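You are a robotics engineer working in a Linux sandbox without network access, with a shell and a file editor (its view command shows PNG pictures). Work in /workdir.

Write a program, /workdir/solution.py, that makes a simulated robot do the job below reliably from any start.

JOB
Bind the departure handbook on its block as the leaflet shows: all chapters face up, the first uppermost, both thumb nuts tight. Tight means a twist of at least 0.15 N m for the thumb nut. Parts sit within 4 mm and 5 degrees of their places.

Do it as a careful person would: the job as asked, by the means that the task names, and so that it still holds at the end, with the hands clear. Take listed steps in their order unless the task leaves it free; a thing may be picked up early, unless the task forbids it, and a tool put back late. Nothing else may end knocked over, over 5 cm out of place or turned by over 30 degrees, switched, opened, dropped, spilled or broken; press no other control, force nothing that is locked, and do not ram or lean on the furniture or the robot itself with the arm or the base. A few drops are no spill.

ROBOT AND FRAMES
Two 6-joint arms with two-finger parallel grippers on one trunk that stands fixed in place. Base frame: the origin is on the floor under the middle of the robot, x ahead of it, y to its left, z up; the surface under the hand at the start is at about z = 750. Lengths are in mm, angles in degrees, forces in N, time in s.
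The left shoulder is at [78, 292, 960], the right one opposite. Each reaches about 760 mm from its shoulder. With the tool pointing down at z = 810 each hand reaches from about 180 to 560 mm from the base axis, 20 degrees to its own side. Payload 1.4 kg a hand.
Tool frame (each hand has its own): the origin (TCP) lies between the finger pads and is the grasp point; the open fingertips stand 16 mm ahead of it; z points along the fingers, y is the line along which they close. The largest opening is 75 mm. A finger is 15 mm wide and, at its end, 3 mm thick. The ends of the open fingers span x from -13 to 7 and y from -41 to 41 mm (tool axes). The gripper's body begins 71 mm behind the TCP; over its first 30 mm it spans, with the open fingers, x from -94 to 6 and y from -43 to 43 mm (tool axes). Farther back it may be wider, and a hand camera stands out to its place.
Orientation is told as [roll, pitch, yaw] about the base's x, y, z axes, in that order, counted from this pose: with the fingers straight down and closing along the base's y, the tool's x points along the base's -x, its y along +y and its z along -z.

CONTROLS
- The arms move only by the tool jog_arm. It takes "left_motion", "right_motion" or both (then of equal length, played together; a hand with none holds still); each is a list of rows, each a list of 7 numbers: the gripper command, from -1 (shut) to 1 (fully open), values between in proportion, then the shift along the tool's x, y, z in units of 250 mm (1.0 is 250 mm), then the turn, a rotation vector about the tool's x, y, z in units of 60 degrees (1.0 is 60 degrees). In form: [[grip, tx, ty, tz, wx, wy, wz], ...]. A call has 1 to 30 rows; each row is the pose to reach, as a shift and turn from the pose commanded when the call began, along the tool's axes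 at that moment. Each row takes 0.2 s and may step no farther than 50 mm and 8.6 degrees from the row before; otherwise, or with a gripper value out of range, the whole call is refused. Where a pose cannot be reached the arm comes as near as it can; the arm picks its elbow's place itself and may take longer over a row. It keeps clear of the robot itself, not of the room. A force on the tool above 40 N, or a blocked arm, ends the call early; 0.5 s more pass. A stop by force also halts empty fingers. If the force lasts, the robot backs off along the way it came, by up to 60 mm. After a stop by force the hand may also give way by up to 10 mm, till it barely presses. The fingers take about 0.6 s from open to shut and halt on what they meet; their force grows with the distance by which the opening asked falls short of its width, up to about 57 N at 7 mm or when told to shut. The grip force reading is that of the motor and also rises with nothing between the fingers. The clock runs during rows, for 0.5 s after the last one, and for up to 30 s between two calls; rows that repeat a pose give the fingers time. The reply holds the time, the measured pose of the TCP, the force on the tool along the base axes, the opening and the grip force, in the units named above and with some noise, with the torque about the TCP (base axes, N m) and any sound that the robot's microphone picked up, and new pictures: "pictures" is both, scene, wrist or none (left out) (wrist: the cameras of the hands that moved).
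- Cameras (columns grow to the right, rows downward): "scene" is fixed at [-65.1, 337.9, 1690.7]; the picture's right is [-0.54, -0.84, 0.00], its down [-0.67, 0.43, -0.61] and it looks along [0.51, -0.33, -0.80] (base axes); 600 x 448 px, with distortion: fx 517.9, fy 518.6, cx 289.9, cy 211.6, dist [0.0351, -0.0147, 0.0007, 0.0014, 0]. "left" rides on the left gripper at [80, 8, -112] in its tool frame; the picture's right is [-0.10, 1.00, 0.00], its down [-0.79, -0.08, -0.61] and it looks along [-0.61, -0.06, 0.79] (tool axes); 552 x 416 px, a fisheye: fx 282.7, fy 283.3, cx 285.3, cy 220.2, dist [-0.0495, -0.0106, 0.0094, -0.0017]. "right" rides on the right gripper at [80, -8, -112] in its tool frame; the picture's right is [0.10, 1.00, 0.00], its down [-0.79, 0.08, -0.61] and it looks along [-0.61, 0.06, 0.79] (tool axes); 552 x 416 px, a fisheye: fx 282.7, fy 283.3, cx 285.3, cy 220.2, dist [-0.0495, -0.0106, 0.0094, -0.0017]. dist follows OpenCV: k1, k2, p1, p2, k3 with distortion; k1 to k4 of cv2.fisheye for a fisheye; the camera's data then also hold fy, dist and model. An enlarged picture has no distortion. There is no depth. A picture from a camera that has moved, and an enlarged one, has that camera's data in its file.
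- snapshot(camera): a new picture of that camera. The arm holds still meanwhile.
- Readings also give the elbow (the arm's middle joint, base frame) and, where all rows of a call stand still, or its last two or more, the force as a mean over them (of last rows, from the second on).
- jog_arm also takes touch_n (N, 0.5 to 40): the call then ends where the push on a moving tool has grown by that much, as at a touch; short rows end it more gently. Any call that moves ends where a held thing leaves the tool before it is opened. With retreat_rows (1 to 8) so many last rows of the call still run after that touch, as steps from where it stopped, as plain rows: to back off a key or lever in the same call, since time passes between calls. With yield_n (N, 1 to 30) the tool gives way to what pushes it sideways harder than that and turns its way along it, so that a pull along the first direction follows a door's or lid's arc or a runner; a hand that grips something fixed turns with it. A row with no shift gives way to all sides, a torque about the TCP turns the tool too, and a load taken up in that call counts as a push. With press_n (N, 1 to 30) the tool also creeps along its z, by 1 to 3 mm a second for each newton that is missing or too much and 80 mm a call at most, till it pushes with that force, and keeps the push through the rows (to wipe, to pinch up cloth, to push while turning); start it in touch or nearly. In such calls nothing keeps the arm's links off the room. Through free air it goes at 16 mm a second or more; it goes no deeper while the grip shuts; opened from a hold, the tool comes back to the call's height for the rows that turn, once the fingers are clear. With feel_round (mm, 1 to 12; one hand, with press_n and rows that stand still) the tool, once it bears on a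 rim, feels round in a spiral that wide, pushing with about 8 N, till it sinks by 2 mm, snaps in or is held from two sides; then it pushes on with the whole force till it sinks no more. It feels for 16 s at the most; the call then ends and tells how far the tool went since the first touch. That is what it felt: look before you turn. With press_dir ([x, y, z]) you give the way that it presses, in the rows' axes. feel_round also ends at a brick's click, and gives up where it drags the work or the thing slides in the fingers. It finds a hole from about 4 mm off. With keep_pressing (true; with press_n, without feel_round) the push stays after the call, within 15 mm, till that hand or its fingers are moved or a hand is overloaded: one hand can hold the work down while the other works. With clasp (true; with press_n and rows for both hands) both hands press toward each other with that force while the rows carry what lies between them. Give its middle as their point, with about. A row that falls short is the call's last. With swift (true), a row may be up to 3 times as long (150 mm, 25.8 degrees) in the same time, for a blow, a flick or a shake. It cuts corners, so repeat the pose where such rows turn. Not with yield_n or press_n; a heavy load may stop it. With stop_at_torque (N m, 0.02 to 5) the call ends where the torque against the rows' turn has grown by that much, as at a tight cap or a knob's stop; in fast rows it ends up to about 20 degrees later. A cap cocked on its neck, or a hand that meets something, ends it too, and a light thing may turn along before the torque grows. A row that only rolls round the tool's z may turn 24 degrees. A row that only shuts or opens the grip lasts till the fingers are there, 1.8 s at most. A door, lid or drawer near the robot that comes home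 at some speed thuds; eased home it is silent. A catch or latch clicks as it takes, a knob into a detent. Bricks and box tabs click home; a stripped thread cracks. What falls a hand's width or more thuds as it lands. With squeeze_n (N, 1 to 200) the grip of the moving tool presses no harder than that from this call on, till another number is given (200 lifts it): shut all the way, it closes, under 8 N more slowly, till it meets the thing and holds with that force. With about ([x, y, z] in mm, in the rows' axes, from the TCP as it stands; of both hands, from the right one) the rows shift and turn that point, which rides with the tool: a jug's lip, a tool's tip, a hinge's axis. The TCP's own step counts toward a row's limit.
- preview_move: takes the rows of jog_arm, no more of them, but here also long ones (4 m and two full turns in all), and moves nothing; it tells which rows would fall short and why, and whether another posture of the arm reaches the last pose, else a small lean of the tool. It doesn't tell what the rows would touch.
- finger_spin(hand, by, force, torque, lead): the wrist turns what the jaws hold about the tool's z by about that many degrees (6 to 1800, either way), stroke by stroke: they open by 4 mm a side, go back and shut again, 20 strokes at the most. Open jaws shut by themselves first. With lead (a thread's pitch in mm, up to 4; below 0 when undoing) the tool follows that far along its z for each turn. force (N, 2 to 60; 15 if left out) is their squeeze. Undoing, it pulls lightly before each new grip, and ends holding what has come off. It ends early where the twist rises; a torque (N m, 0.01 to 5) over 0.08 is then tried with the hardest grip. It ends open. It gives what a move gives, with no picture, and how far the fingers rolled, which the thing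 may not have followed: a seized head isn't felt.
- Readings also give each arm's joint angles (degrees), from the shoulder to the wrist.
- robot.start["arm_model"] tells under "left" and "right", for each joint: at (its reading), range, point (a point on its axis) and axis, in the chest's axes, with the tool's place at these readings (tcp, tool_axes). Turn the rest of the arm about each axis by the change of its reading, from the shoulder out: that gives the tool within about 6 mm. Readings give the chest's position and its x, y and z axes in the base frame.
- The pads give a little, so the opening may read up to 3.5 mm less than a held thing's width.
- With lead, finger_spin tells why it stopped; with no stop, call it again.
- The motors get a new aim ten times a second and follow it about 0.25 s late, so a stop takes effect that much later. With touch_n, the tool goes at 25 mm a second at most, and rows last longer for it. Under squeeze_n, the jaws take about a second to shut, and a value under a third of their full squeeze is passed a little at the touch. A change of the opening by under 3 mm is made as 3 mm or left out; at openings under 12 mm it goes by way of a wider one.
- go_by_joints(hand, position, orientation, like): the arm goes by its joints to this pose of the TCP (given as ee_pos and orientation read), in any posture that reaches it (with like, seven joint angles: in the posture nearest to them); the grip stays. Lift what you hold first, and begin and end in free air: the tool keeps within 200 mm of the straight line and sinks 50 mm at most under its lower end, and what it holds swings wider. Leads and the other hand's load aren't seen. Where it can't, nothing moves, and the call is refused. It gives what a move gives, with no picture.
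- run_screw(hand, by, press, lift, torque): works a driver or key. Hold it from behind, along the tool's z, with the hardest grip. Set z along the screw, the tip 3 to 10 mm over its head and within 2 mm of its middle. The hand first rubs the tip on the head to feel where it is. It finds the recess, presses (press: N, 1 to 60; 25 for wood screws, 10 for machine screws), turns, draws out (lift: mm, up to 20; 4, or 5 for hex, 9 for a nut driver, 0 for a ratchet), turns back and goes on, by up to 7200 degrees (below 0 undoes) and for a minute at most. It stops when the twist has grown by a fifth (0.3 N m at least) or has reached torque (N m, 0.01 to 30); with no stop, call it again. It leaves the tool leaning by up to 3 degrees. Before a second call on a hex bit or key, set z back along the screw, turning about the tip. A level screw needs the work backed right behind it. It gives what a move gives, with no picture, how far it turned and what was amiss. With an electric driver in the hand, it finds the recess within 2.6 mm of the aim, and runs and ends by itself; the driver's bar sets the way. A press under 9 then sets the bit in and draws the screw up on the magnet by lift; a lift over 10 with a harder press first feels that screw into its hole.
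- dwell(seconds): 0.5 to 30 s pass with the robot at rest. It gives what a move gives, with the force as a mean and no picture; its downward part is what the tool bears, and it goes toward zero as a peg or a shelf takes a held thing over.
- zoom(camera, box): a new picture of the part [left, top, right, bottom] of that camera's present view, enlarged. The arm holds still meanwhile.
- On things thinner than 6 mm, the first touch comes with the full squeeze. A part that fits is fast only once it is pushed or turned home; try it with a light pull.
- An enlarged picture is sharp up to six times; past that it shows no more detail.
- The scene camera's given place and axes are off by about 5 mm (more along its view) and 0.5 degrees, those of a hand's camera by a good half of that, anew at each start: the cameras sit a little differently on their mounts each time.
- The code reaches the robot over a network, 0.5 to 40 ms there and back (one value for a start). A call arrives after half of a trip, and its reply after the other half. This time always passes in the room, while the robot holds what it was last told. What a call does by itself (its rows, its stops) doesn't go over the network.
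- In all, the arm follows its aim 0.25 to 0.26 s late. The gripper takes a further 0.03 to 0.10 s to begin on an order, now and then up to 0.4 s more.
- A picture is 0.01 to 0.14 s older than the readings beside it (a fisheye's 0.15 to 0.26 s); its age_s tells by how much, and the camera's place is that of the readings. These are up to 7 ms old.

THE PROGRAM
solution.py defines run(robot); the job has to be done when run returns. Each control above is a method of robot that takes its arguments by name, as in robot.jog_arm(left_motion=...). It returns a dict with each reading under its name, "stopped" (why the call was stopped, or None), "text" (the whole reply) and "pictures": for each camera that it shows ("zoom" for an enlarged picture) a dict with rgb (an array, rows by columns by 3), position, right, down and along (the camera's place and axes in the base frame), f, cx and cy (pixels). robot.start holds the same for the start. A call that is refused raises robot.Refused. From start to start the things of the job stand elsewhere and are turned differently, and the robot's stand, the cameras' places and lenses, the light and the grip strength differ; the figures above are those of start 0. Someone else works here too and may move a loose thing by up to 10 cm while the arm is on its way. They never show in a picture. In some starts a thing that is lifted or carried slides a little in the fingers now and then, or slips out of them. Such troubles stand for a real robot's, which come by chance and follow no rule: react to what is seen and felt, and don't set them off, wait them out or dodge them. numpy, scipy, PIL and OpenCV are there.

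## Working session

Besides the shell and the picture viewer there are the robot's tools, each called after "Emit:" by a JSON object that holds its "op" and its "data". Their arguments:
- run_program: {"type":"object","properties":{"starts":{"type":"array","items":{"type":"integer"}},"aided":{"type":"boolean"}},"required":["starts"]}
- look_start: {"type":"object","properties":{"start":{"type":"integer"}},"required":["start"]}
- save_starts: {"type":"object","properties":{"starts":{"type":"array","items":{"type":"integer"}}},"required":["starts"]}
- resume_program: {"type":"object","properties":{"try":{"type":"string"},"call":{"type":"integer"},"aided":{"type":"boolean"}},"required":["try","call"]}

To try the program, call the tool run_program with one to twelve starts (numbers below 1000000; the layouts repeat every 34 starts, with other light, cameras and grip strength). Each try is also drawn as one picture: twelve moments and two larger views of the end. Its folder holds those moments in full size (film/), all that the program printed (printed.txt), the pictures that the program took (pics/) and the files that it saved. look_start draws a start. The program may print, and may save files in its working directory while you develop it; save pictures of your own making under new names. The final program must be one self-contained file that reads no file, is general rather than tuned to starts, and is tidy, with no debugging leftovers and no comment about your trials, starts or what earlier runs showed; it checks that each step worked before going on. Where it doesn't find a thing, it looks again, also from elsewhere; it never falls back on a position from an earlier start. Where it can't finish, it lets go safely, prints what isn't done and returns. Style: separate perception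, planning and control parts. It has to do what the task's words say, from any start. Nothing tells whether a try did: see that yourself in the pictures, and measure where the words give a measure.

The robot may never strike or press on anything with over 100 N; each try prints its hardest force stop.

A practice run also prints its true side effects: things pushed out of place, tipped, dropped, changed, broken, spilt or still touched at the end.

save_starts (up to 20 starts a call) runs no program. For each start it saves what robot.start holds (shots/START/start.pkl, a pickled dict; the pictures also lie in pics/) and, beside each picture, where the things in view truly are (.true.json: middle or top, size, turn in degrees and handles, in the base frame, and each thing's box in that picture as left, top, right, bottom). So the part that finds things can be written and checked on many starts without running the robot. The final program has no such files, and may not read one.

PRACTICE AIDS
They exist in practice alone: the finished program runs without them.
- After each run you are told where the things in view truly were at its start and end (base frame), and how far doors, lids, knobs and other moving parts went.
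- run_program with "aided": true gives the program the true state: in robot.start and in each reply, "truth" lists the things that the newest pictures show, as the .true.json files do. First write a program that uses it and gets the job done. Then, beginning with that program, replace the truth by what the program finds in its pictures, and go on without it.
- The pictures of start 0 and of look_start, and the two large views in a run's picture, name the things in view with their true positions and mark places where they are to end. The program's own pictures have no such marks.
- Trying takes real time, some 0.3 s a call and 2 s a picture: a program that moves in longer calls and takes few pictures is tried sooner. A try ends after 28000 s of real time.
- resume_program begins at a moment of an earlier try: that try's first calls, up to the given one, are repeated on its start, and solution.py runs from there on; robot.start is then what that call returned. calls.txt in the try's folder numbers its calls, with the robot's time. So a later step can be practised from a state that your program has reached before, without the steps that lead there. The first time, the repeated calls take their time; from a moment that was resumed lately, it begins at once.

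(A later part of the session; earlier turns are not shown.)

View /workdir/out/m0.jpg

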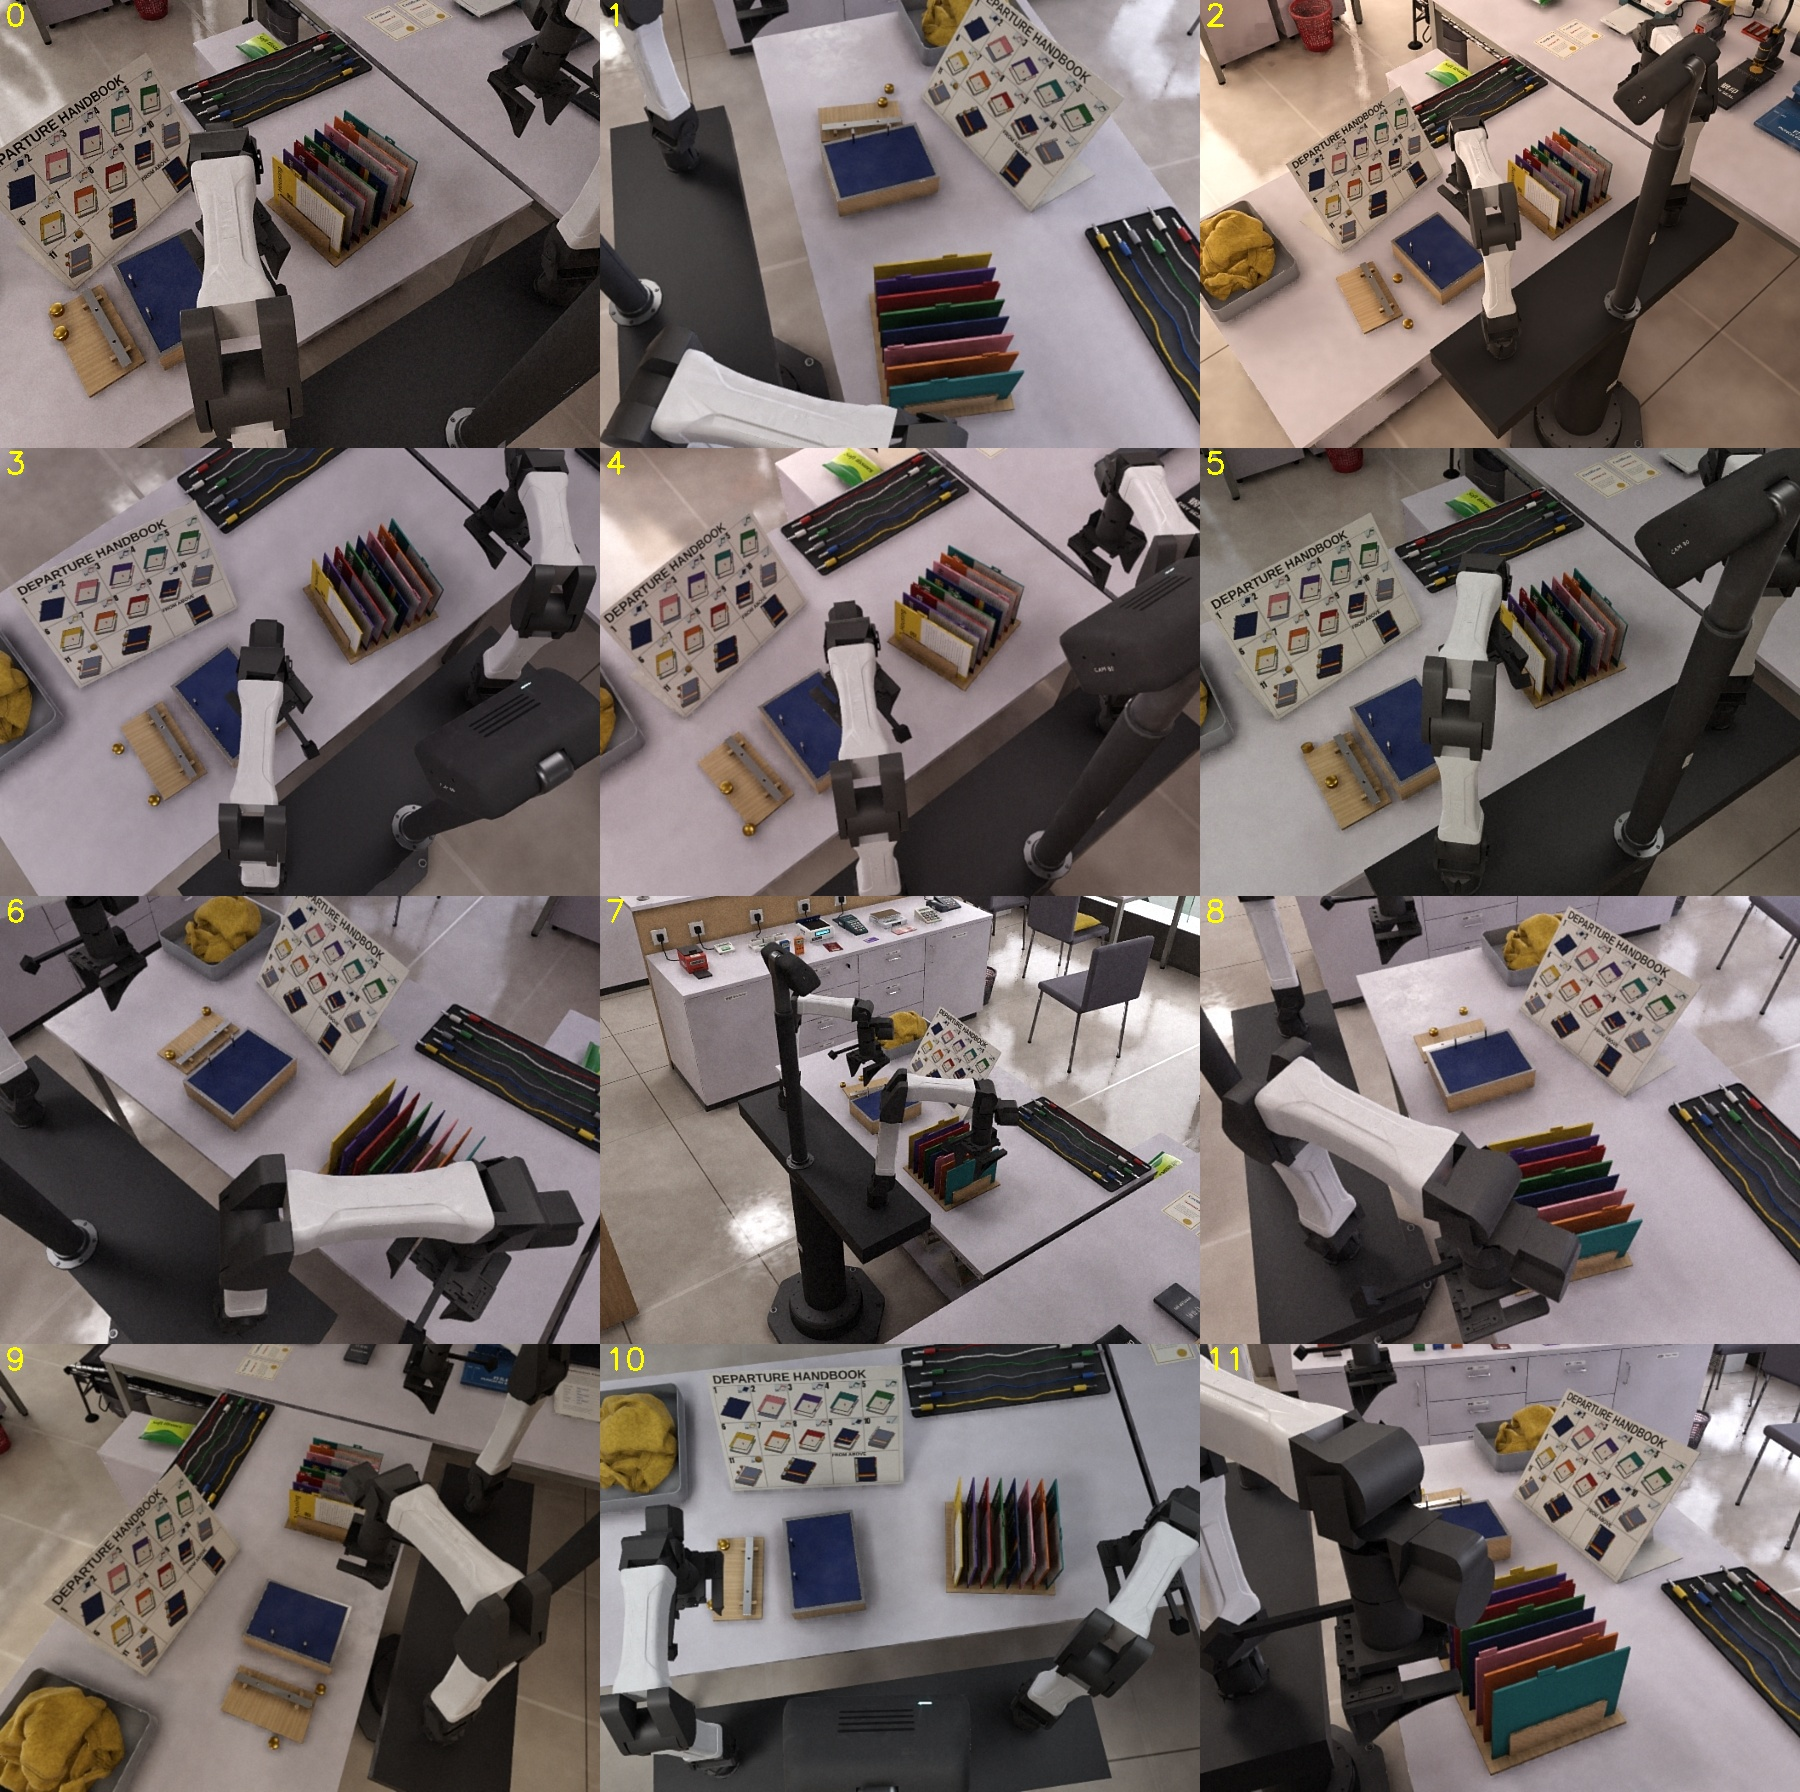

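View /workdir/out/m12.jpg

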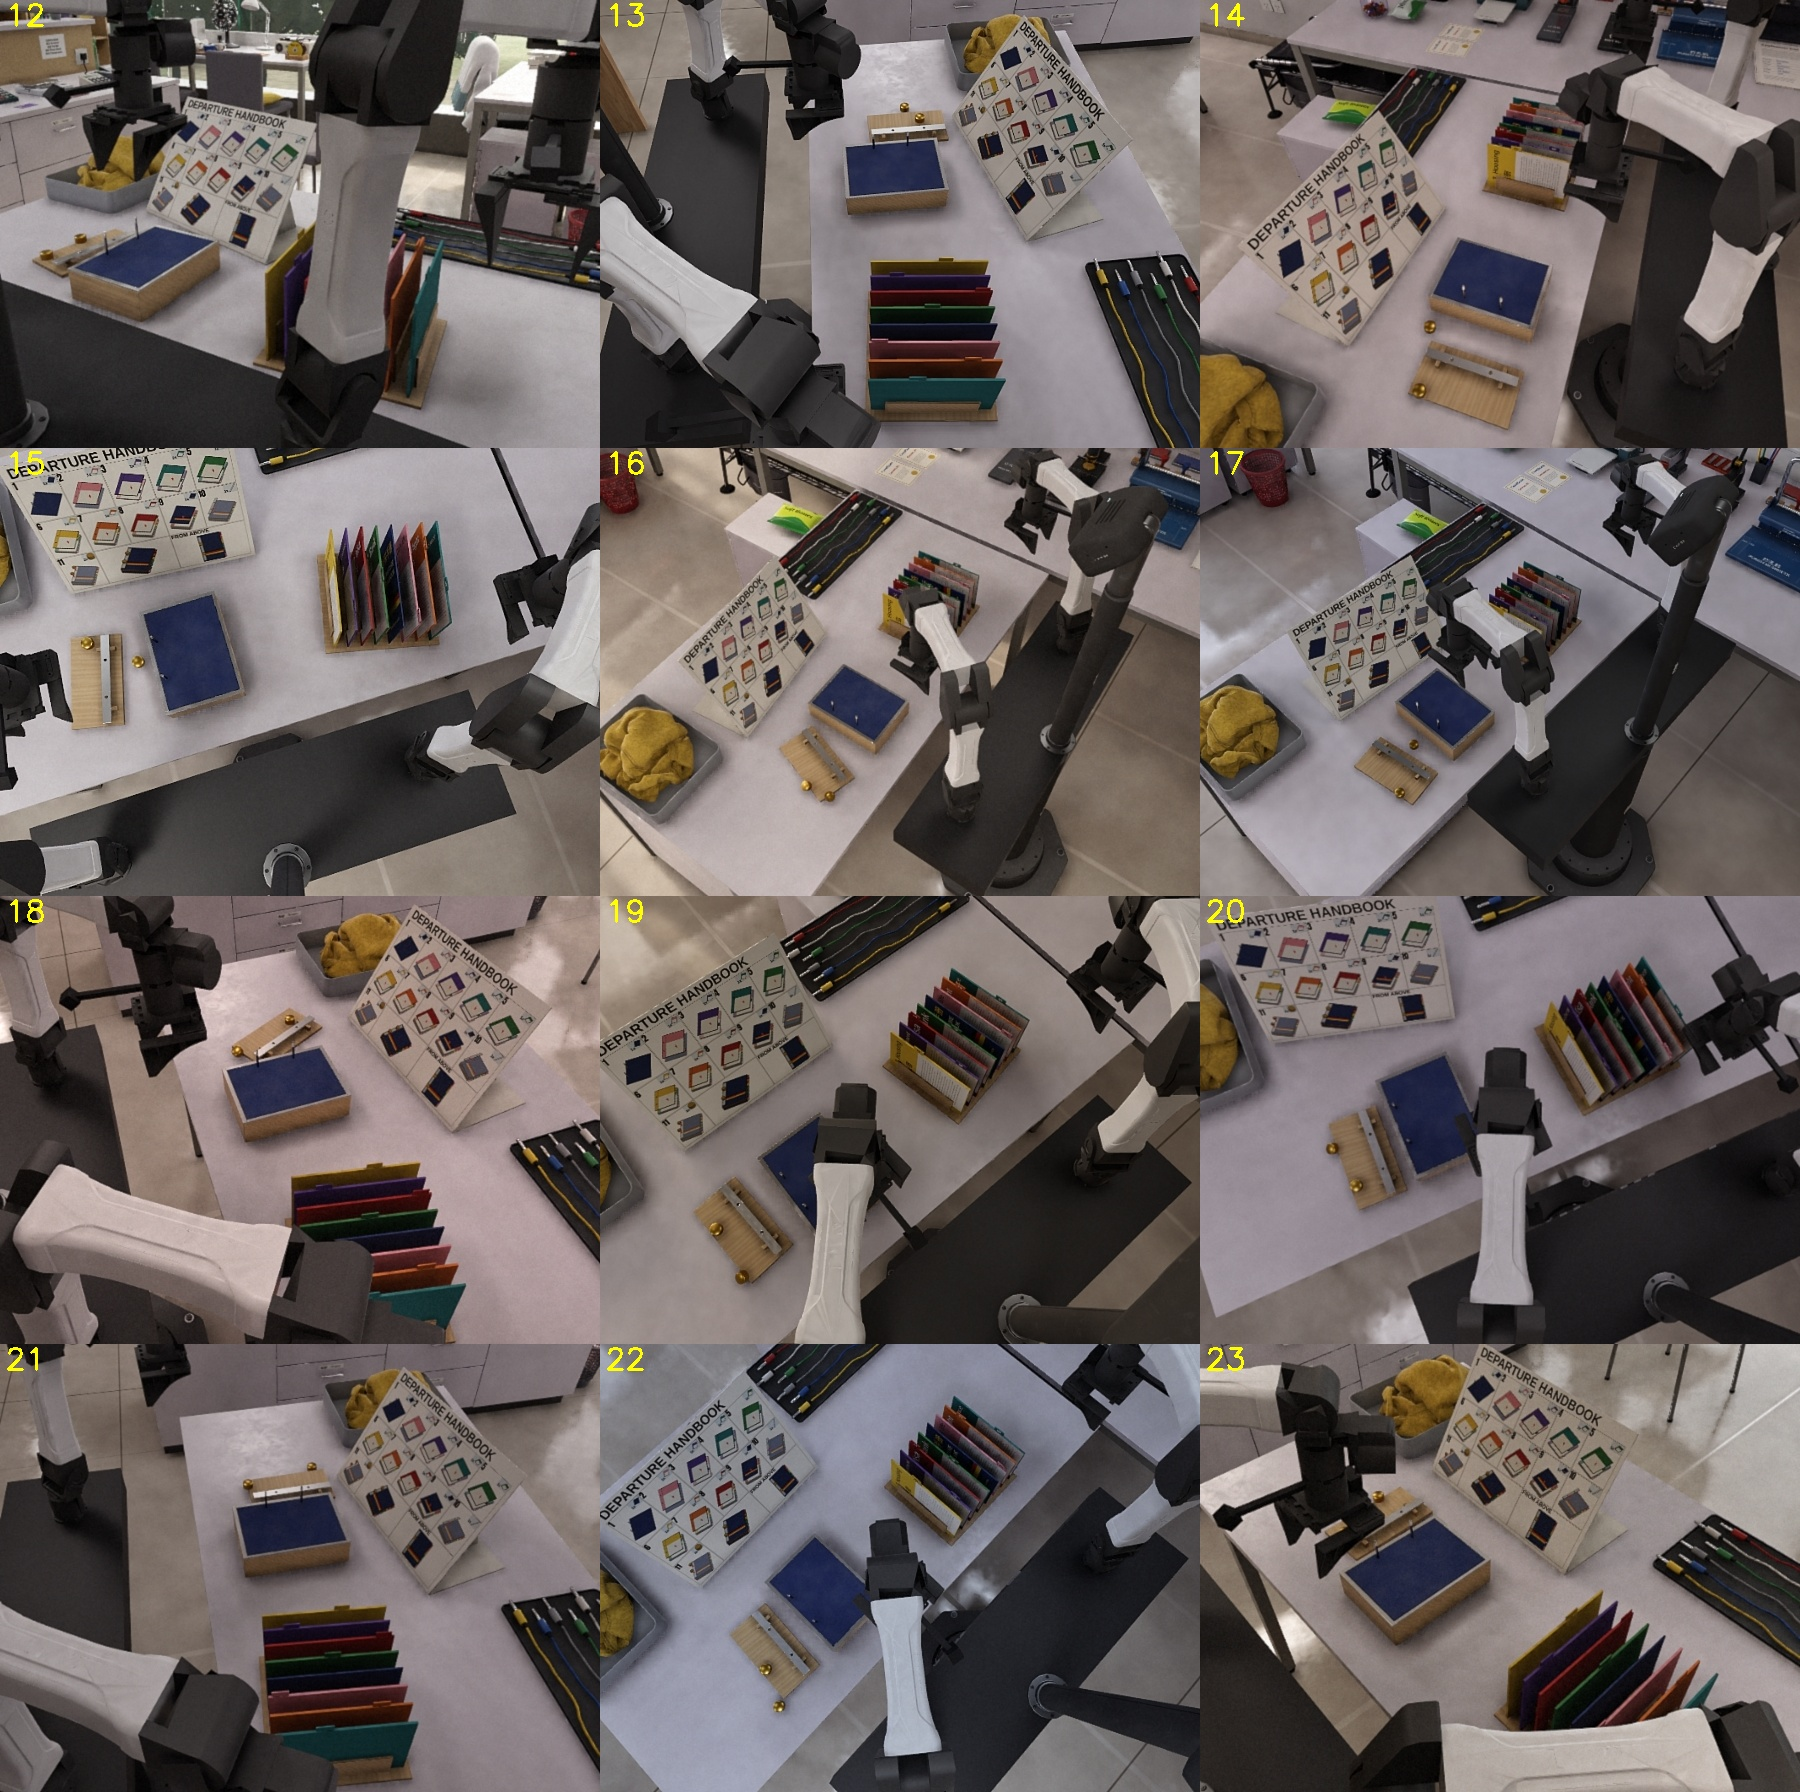

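View /workdir/out/m24.jpg

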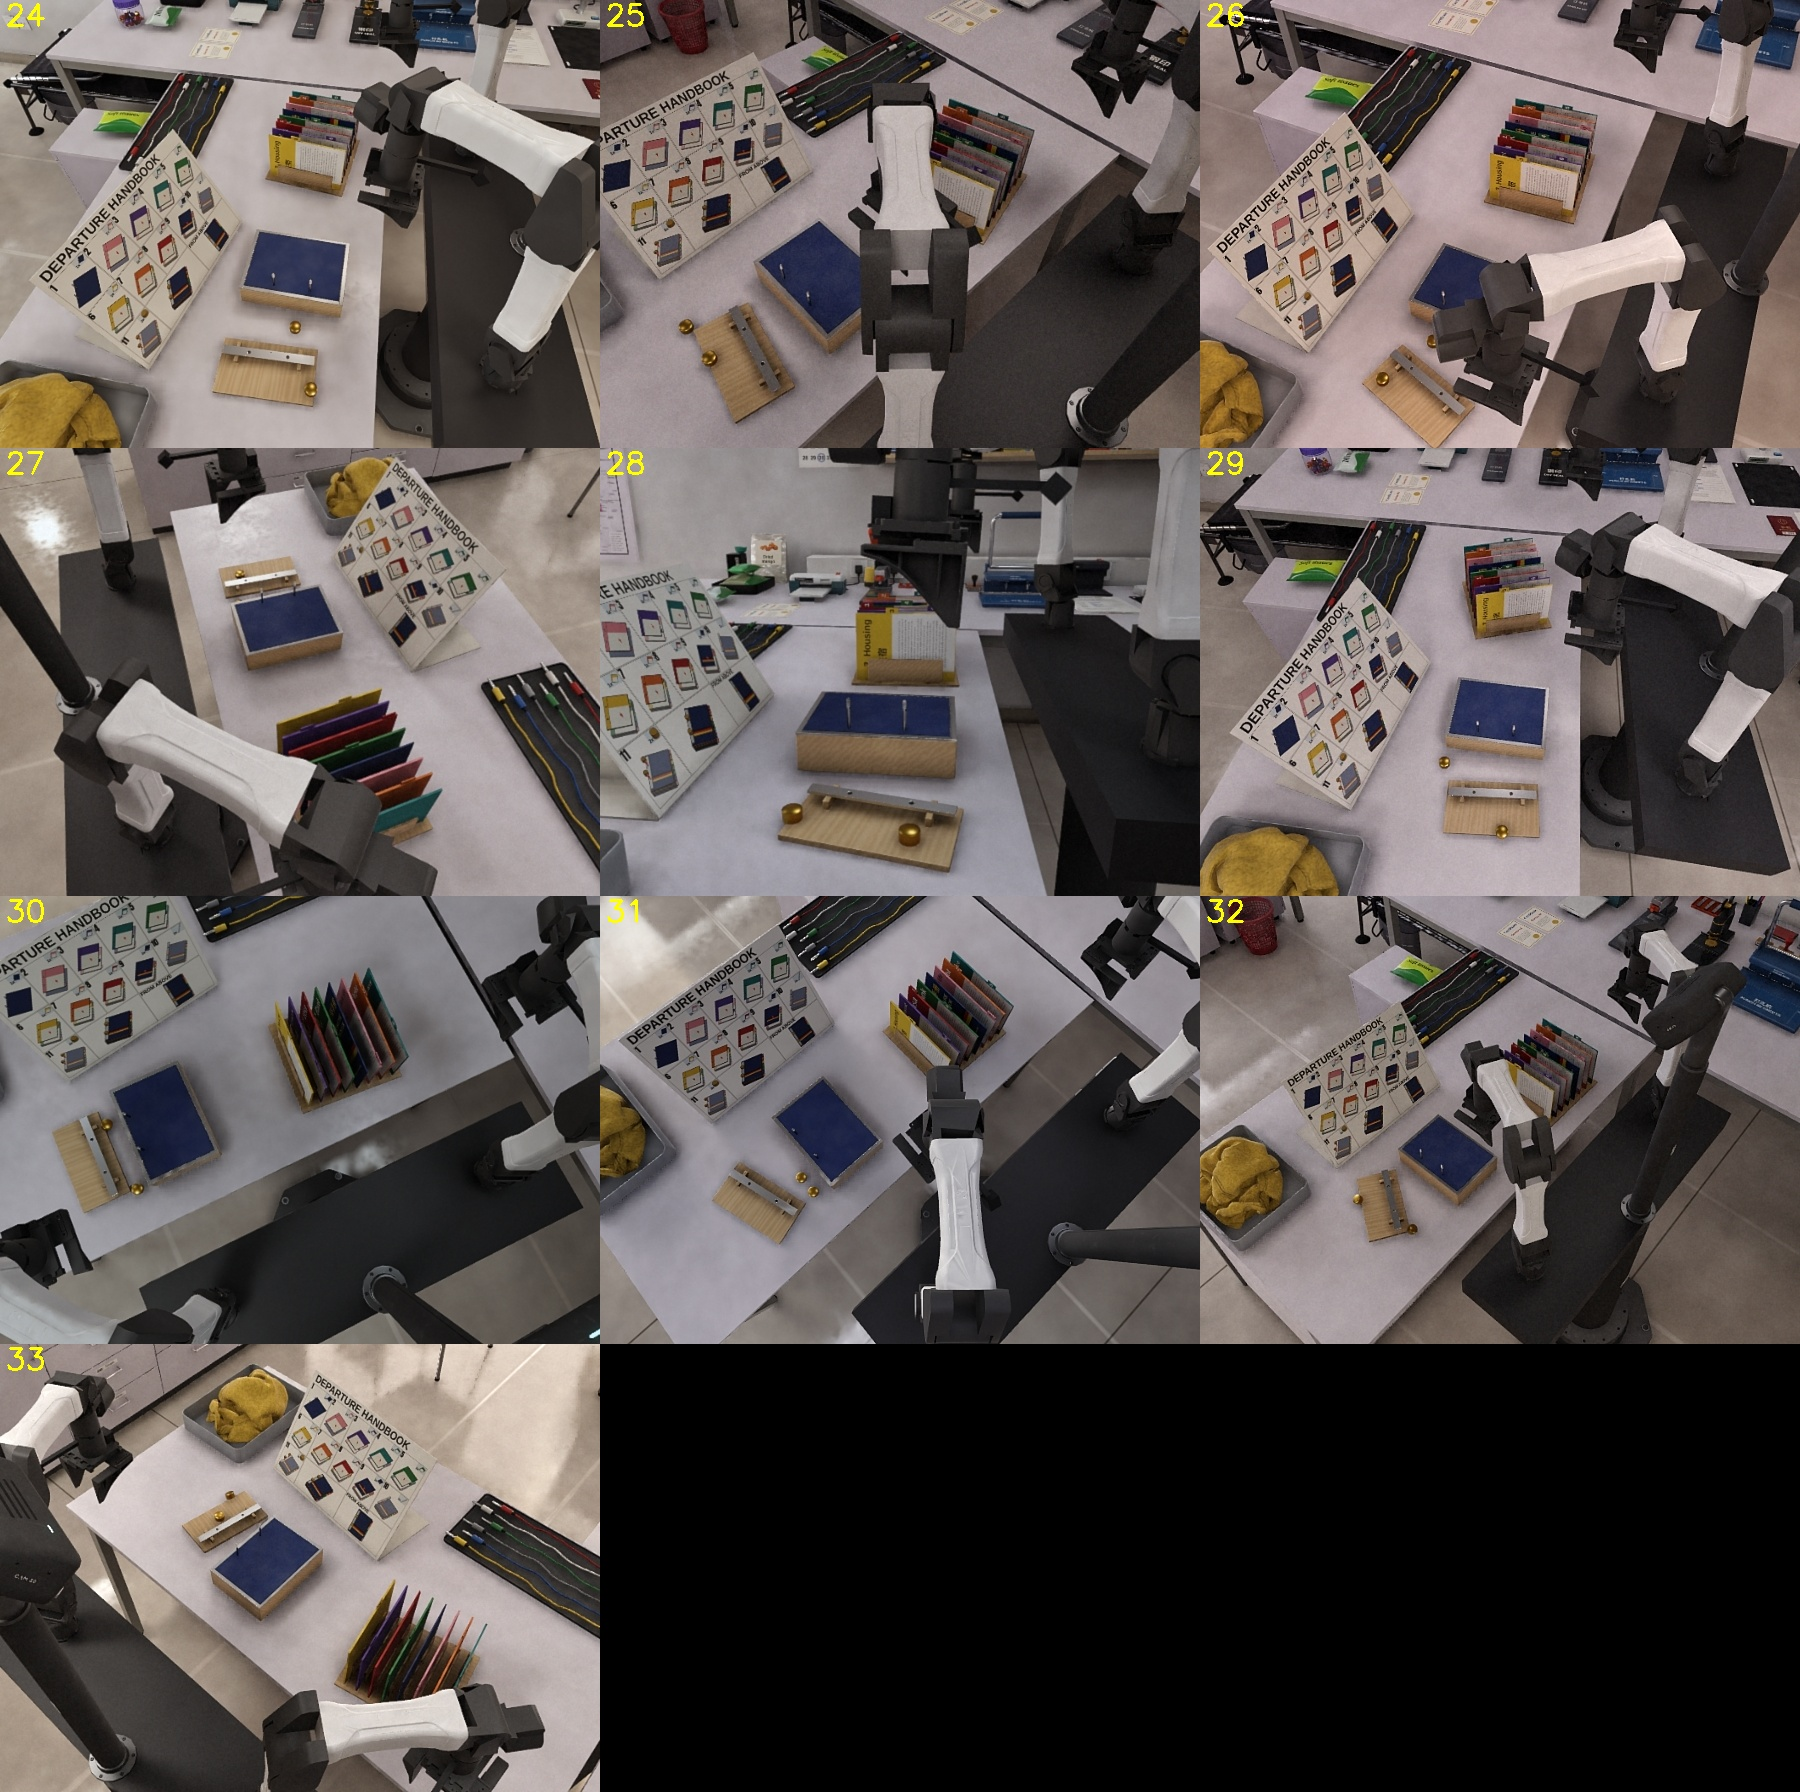

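```bash
cd /workdir; cat > solution.py <<'E'
import numpy as np
def run(robot):
    p=robot.start['pictures']['scene']['position']
    print(robot.start.get('truth'))
    print([a for a in dir(robot) if not a.startswith('_')])
    if p[2]>2000:
        for b in ([105,15,310,150],[110,35,200,100],[190,35,305,110],[110,80,200,148],[190,80,305,148],[100,160,280,290],[340,120,480,260]):
            r=robot.zoom(camera='scene',box=b)
            print({k:(v if k!='rgb' else v.shape) for k,v in r['pictures']['zoom'].items()}); print(r['text'])
    else:
        for b in ([230,140,380,250],[180,230,380,340],[170,320,380,430],[235,240,320,300]):
            r=robot.zoom(camera='scene',box=b)
            print({k:(v if k!='rgb' else v.shape) for k,v in r['pictures']['zoom'].items()})
E
```

```text
(no output)
```

Emit:
{"op": "run_program", "data": {"starts": [10,28], "aided": true}}

```text
start 10: the program ran to its end; ended at 0 s after 7 calls; force stops 0; side effects: none; picture: runs/003_start10/film.png
truly, at the start (base frame, mm): daily life chapter middle [445.0, -386.0, 835.0], turned 122.0 degrees; enrolment chapter middle [465.0, -268.0, 835.0], turned 111.0 degrees; insurance chapter middle [435.0, -445.0, 835.0], turned 97.0 degrees; bank chapter middle [455.0, -327.0, 835.0], turned 80.0 degrees; housing chapter middle [470.0, -238.0, 835.0], turned 64.0 degrees; flight chapter middle [440.0, -416.0, 835.0], turned 50.0 degrees; visa chapter middle [460.0, -297.0, 835.0], turned 39.0 degrees; front cover middle [450.0, -356.0, 830.0], turned 80.0 degrees; clamping strip middle [460.0, 245.0, 772.0], turned -96.0 degrees; thumb nut middle [546.0, 297.0, 765.0], turned 21.0 degrees; thumb nut middle [403.0, 330.0, 765.0], turned -24.0 degrees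; fastener board middle [463.0, 269.0, 760.0], turned -96.0 degrees; back cover middle [458.0, 69.0, 835.0], turned -90.0 degrees; binding block middle [458.0, 70.0, 782.0], turned -90.0 degrees; chapter sorter middle [452.0, -342.0, 778.0], turned -100.0 degrees
truly, at the end (base frame, mm): daily life chapter middle [445.0, -386.0, 835.0], turned 122.0 degrees; enrolment chapter middle [465.0, -268.0, 835.0], turned 111.0 degrees; insurance chapter middle [435.0, -445.0, 835.0], turned 97.0 degrees; bank chapter middle [455.0, -327.0, 835.0], turned 80.0 degrees; housing chapter middle [470.0, -238.0, 835.0], turned 64.0 degrees; flight chapter middle [440.0, -416.0, 835.0], turned 50.0 degrees; visa chapter middle [460.0, -297.0, 835.0], turned 39.0 degrees; front cover middle [450.0, -356.0, 830.0], turned 80.0 degrees; clamping strip middle [460.0, 245.0, 772.0], turned -96.0 degrees; thumb nut middle [546.0, 297.0, 765.0], turned 21.0 degrees; thumb nut middle [403.0, 330.0, 765.0], turned -24.0 degrees; fastener board middle [463.0, 269.0, 760.0], turned -96.0 degrees; back cover middle [458.0, 69.0, 835.0], turned -90.0 degrees; binding block middle [458.0, 70.0, 782.0], turned -90.0 degrees; chapter sorter middle [452.0, -342.0, 778.0], turned -100.0 degrees
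50.0], 'yaw': -90.0, 'tilt': 0, 'foot_top_z': [810.0, 859.0]}, {'name': 'binding block', 'centre': [458.0, 70.0, 782.0], 'size': [164.0, 228.0, 63.0], 'yaw': -90.0, 'tilt': 0, 'foot_top_z': [750.0, 813.0]}, {'name': 'chapter sorter', 'centre': [452.0, -342.0, 778.0], 'size': [250.0, 230.0, 56.0], 'yaw': -100.0, 'tilt': 0, 'foot_top_z': [750.0, 806.0]}]
['Refused', 'start']
{'position': array([ -49.4,  -13.4, 2142. ]), 'right': array([-0.1459, -0.9893,  0.    ]), 'down': array([-0.9241,  0.1363, -0.3569]), 'along': array([ 0.3531, -0.0521, -0.9341]), 'f': 1839.3, 'cx': 540.9, 'cy': 600.3, 'age_s': 0.064, 'rgb': (447, 600, 3)}
2.93 times; it has an f, cx and cy of its own
{'position': array([ -49.4,  -13.4, 2142. ]), 'right': array([-0.1459, -0.9893,  0.    ]), 'down': array([-0.9241,  0.1363, -0.3569]), 'along': array([ 0.3531, -0.0521, -0.9341]), 'f': 4194.9, 'cx': 1199.9, 'cy': 1183.1, 'age_s': 0.084, 'rgb': (447, 600, 3)}
6.69 times; it has an f, cx and cy of its own
{'position': array([ -49.4,  -13.4, 2142. ]), 'right': array([-0.1459, -0.9893,  0.    ]), 'down': array([-0.9241,  0.1363, -0.3569]), 'along': array([ 0.3531, -0.0521, -0.9341]), 'f': 3275.4, 'cx': 521.1, 'cy': 947.3, 'age_s': 0.094, 'rgb': (447, 600, 3)}
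5.22 times; it has an f, cx and cy of its own
{'position': array([ -49.4,  -13.4, 2142. ]), 'right': array([-0.1459, -0.9893,  0.    ]), 'down': array([-0.9241,  0.1363, -0.3569]), 'along': array([ 0.3531, -0.0521, -0.9341]), 'f': 4136.5, 'cx': 1187.9, 'cy': 865.0, 'age_s': 0.057, 'rgb': (447, 600, 3)}
6.59 times; it has an f, cx and cy of its own
{'position': array([ -49.4,  -13.4, 2142. ]), 'right': array([-0.1459, -0.9893,  0.    ]), 'down': array([-0.9241,  0.1363, -0.3569]), 'along': array([ 0.3531, -0.0521, -0.9341]), 'f': 3275.4, 'cx': 521.1, 'cy': 731.6, 'age_s': 0.087, 'rgb': (447, 600, 3)}
5.22 times; it has an f, cx and cy of its own
{'position': array([ -49.4,  -13.4, 2142. ]), 'right': array([-0.1459, -0.9893,  0.    ]), 'down': array([-0.9241,  0.1363, -0.3569]), 'along': array([ 0.3531, -0.0521, -0.9341]), 'f': 2096.5, 'cx': 633.1, 'cy': 178.7, 'age_s': 0.051, 'rgb': (447, 600, 3)}
3.34 times; it has an f, cx and cy of its own
{'position': array([ -49.4,  -13.4, 2142. ]), 'right': array([-0.1459, -0.9893,  0.    ]), 'down': array([-0.9241,  0.1363, -0.3569]), 'along': array([ 0.3531, -0.0521, -0.9341]), 'f': 2006.7, 'cx': -82.8, 'cy': 292.3, 'age_s': 0.061, 'rgb': (447, 600, 3)}
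3.20 times; it has an f, cx and cy of its own

start 28: the program ran to its end; ended at 0 s after 4 calls; force stops 0; side effects: none; picture: runs/003_start28/film.png
truly, at the start (base frame, mm): daily life chapter middle [401.0, -339.0, 835.0], turned 135.0 degrees; enrolment chapter middle [395.0, -219.0, 835.0], turned 124.0 degrees; insurance chapter middle [404.0, -399.0, 835.0], turned 109.0 degrees; bank chapter middle [398.0, -279.0, 835.0], turned 93.0 degrees; housing chapter middle [393.0, -189.0, 835.0], turned 76.0 degrees; flight chapter middle [402.0, -369.0, 835.0], turned 62.0 degrees; visa chapter middle [396.0, -249.0, 835.0], turned 51.0 degrees; front cover middle [399.0, -309.0, 830.0], turned 93.0 degrees; clamping strip middle [389.0, 293.0, 772.0], turned -100.0 degrees; thumb nut middle [493.0, 323.0, 765.0], turned 100.0 degrees; thumb nut middle [349.0, 349.0, 765.0], turned -168.0 degrees; fastener board middle [394.0, 318.0, 760.0], turned -100.0 degrees; back cover middle [408.0, 119.0, 835.0], turned -90.0 degrees; binding block middle [408.0, 120.0, 782.0], turned -90.0 degrees; chapter sorter middle [399.0, -294.0, 778.0], turned -87.0 degrees
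truly, at the end (base frame, mm): daily life chapter middle [401.0, -339.0, 835.0], turned 135.0 degrees; enrolment chapter middle [395.0, -219.0, 835.0], turned 124.0 degrees; insurance chapter middle [404.0, -399.0, 835.0], turned 109.0 degrees; bank chapter middle [398.0, -279.0, 835.0], turned 93.0 degrees; housing chapter middle [393.0, -189.0, 835.0], turned 76.0 degrees; flight chapter middle [402.0, -369.0, 835.0], turned 62.0 degrees; visa chapter middle [396.0, -249.0, 835.0], turned 51.0 degrees; front cover middle [399.0, -309.0, 830.0], turned 93.0 degrees; clamping strip middle [389.0, 293.0, 772.0], turned -100.0 degrees; thumb nut middle [493.0, 323.0, 765.0], turned 100.0 degrees; thumb nut middle [349.0, 349.0, 765.0], turned -168.0 degrees; fastener board middle [394.0, 318.0, 760.0], turned -100.0 degrees; back cover middle [408.0, 119.0, 835.0], turned -90.0 degrees; binding block middle [408.0, 120.0, 782.0], turned -90.0 degrees; chapter sorter middle [399.0, -294.0, 778.0], turned -87.0 degrees
.0, 915.0]}, {'name': 'flight chapter', 'centre': [402.0, -369.0, 835.0], 'size': [159.0, 210.0, 4.0], 'yaw': 62.0, 'tilt': 90, 'foot_top_z': [756.0, 915.0]}, {'name': 'visa chapter', 'centre': [396.0, -249.0, 835.0], 'size': [159.0, 210.0, 4.0], 'yaw': 51.0, 'tilt': 90, 'foot_top_z': [756.0, 915.0]}, {'name': 'front cover', 'centre': [399.0, -309.0, 830.0], 'size': [148.0, 210.0, 3.0], 'yaw': 93.0, 'tilt': 90, 'foot_top_z': [756.0, 904.0]}, {'name': 'clamping strip', 'centre': [389.0, 293.0, 772.0], 'size': [18.0, 190.0, 4.0], 'yaw': -100.0, 'tilt': 0, 'foot_top_z': [770.0, 774.0]}, {'name': 'thumb nut', 'centre': [493.0, 323.0, 765.0], 'size': [25.0, 25.0, 14.0], 'yaw': 100.0, 'tilt': 0, 'foot_top_z': [758.0, 772.0]}, {'name': 'thumb nut', 'centre': [349.0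, 349.0, 765.0], 'size': [25.0, 25.0, 14.0], 'yaw': -168.0, 'tilt': 0, 'foot_top_z': [758.0, 772.0]}, {'name': 'fastener board', 'centre': [394.0, 318.0, 760.0], 'size': [110.0, 200.0, 20.0], 'yaw': -100.0, 'tilt': 0, 'foot_top_z': [750.0, 770.0]}, {'name': 'back cover', 'centre': [408.0, 119.0, 835.0], 'size': [148.0, 210.0, 50.0], 'yaw': -90.0, 'tilt': 0, 'foot_top_z': [810.0, 859.0]}, {'name': 'binding block', 'centre': [408.0, 120.0, 782.0], 'size': [164.0, 228.0, 63.0], 'yaw': -90.0, 'tilt': 0, 'foot_top_z': [750.0, 813.0]}, {'name': 'chapter sorter', 'centre': [399.0, -294.0, 778.0], 'size': [250.0, 230.0, 56.0], 'yaw': -87.0, 'tilt': 0, 'foot_top_z': [750.0, 806.0]}]
['Refused', 'start']
{'position': array([ 320.2,  834.8, 1124.9]), 'right': array([-0.9947, -0.1028,  0.    ]), 'down': array([-0.0298,  0.288 , -0.9572]), 'along': array([ 0.0984, -0.9521, -0.2896]), 'f': 2015.2, 'cx': 239.7, 'cy': 289.8, 'age_s': 0.039, 'rgb': (447, 600, 3)}
{'position': array([ 320.2,  834.8, 1124.9]), 'right': array([-0.9947, -0.1028,  0.    ]), 'down': array([-0.0298,  0.288 , -0.9572]), 'along': array([ 0.0984, -0.9521, -0.2896]), 'f': 1511.2, 'cx': 329.8, 'cy': 3.7, 'age_s': 0.023, 'rgb': (447, 600, 3)}
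{'position': array([ 320.2,  834.8, 1124.9]), 'right': array([-0.9947, -0.1028,  0.    ]), 'down': array([-0.0298,  0.288 , -0.9572]), 'along': array([ 0.0984, -0.9521, -0.2896]), 'f': 1442.1, 'cx': 342.6, 'cy': -227.2, 'age_s': 0.049, 'rgb': (447, 600, 3)}
{'position': array([ 320.2,  834.8, 1124.9]), 'right': array([-0.9947, -0.1028,  0.    ]), 'down': array([-0.0298,  0.288 , -0.9572]), 'along': array([ 0.0984, -0.9521, -0.2896]), 'f': 3552.4, 'cx': 387.7, 'cy': -188.2, 'age_s': 0.023, 'rgb': (447, 600, 3)}
```

```bash
cd /workdir; ls -R runs/003_start10 | head -40; cat > dev/tile.py <<'E'
import sys,cv2,numpy as np
# tile.py out cols scale files...
out,cols,sc=sys.argv[1],int(sys.argv[2]),float(sys.argv[3])
ims=[cv2.imread(f) for f in sys.argv[4:]]
H=max(i.shape[0] for i in ims);W=max(i.shape[1] for i in ims)
o=[]
for f,i in zip(sys.argv[4:],ims):
    c=np.zeros((H,W,3),np.uint8);c[:i.shape[0],:i.shape[1]]=i
    c=cv2.resize(c,None,fx=sc,fy=sc,interpolation=cv2.INTER_CUBIC if sc>1 else cv2.INTER_AREA)
    cv2.putText(c,f.split('/')[-1][:-4],(3,14),0,0.5,(0,255,255),1)
    o.append(c)
while len(o)%cols:o.append(np.zeros_like(o[0]))
cv2.imwrite(out,np.vstack([np.hstack(o[r:r+cols]) for r in range(0,len(o),cols)]))
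E
python3 dev/tile.py out/a.png 2 1.3 runs/003_start10/pics/00[2-5]*zoom.png;python3 dev/tile.py out/b.png 3 1 runs/003_start10/pics/00[6-7]*zoom.png runs/003_start28/pics/*zoom.png
```

```text
runs/003_start10:
calls.txt
film
film.png
pics
printed.txt
solution.py

runs/003_start10/film:
00_0s.png
01_0s.png
02_0s.png
03_0s.png
04_0s.png
05_0s.png
06_0s.png
07_0s.png
08_0s.png
09_0s.png
10_0s.png
11_0s.png

runs/003_start10/pics:
000_left.json
000_left.png
000_right.json
000_right.png
000_scene.json
000_scene.png
001_zoom.json
001_zoom.png
002_zoom.json
002_zoom.png
003_zoom.json
003_zoom.png
004_zoom.json
004_zoom.png
005_zoom.json
005_zoom.png
006_zoom.json
```

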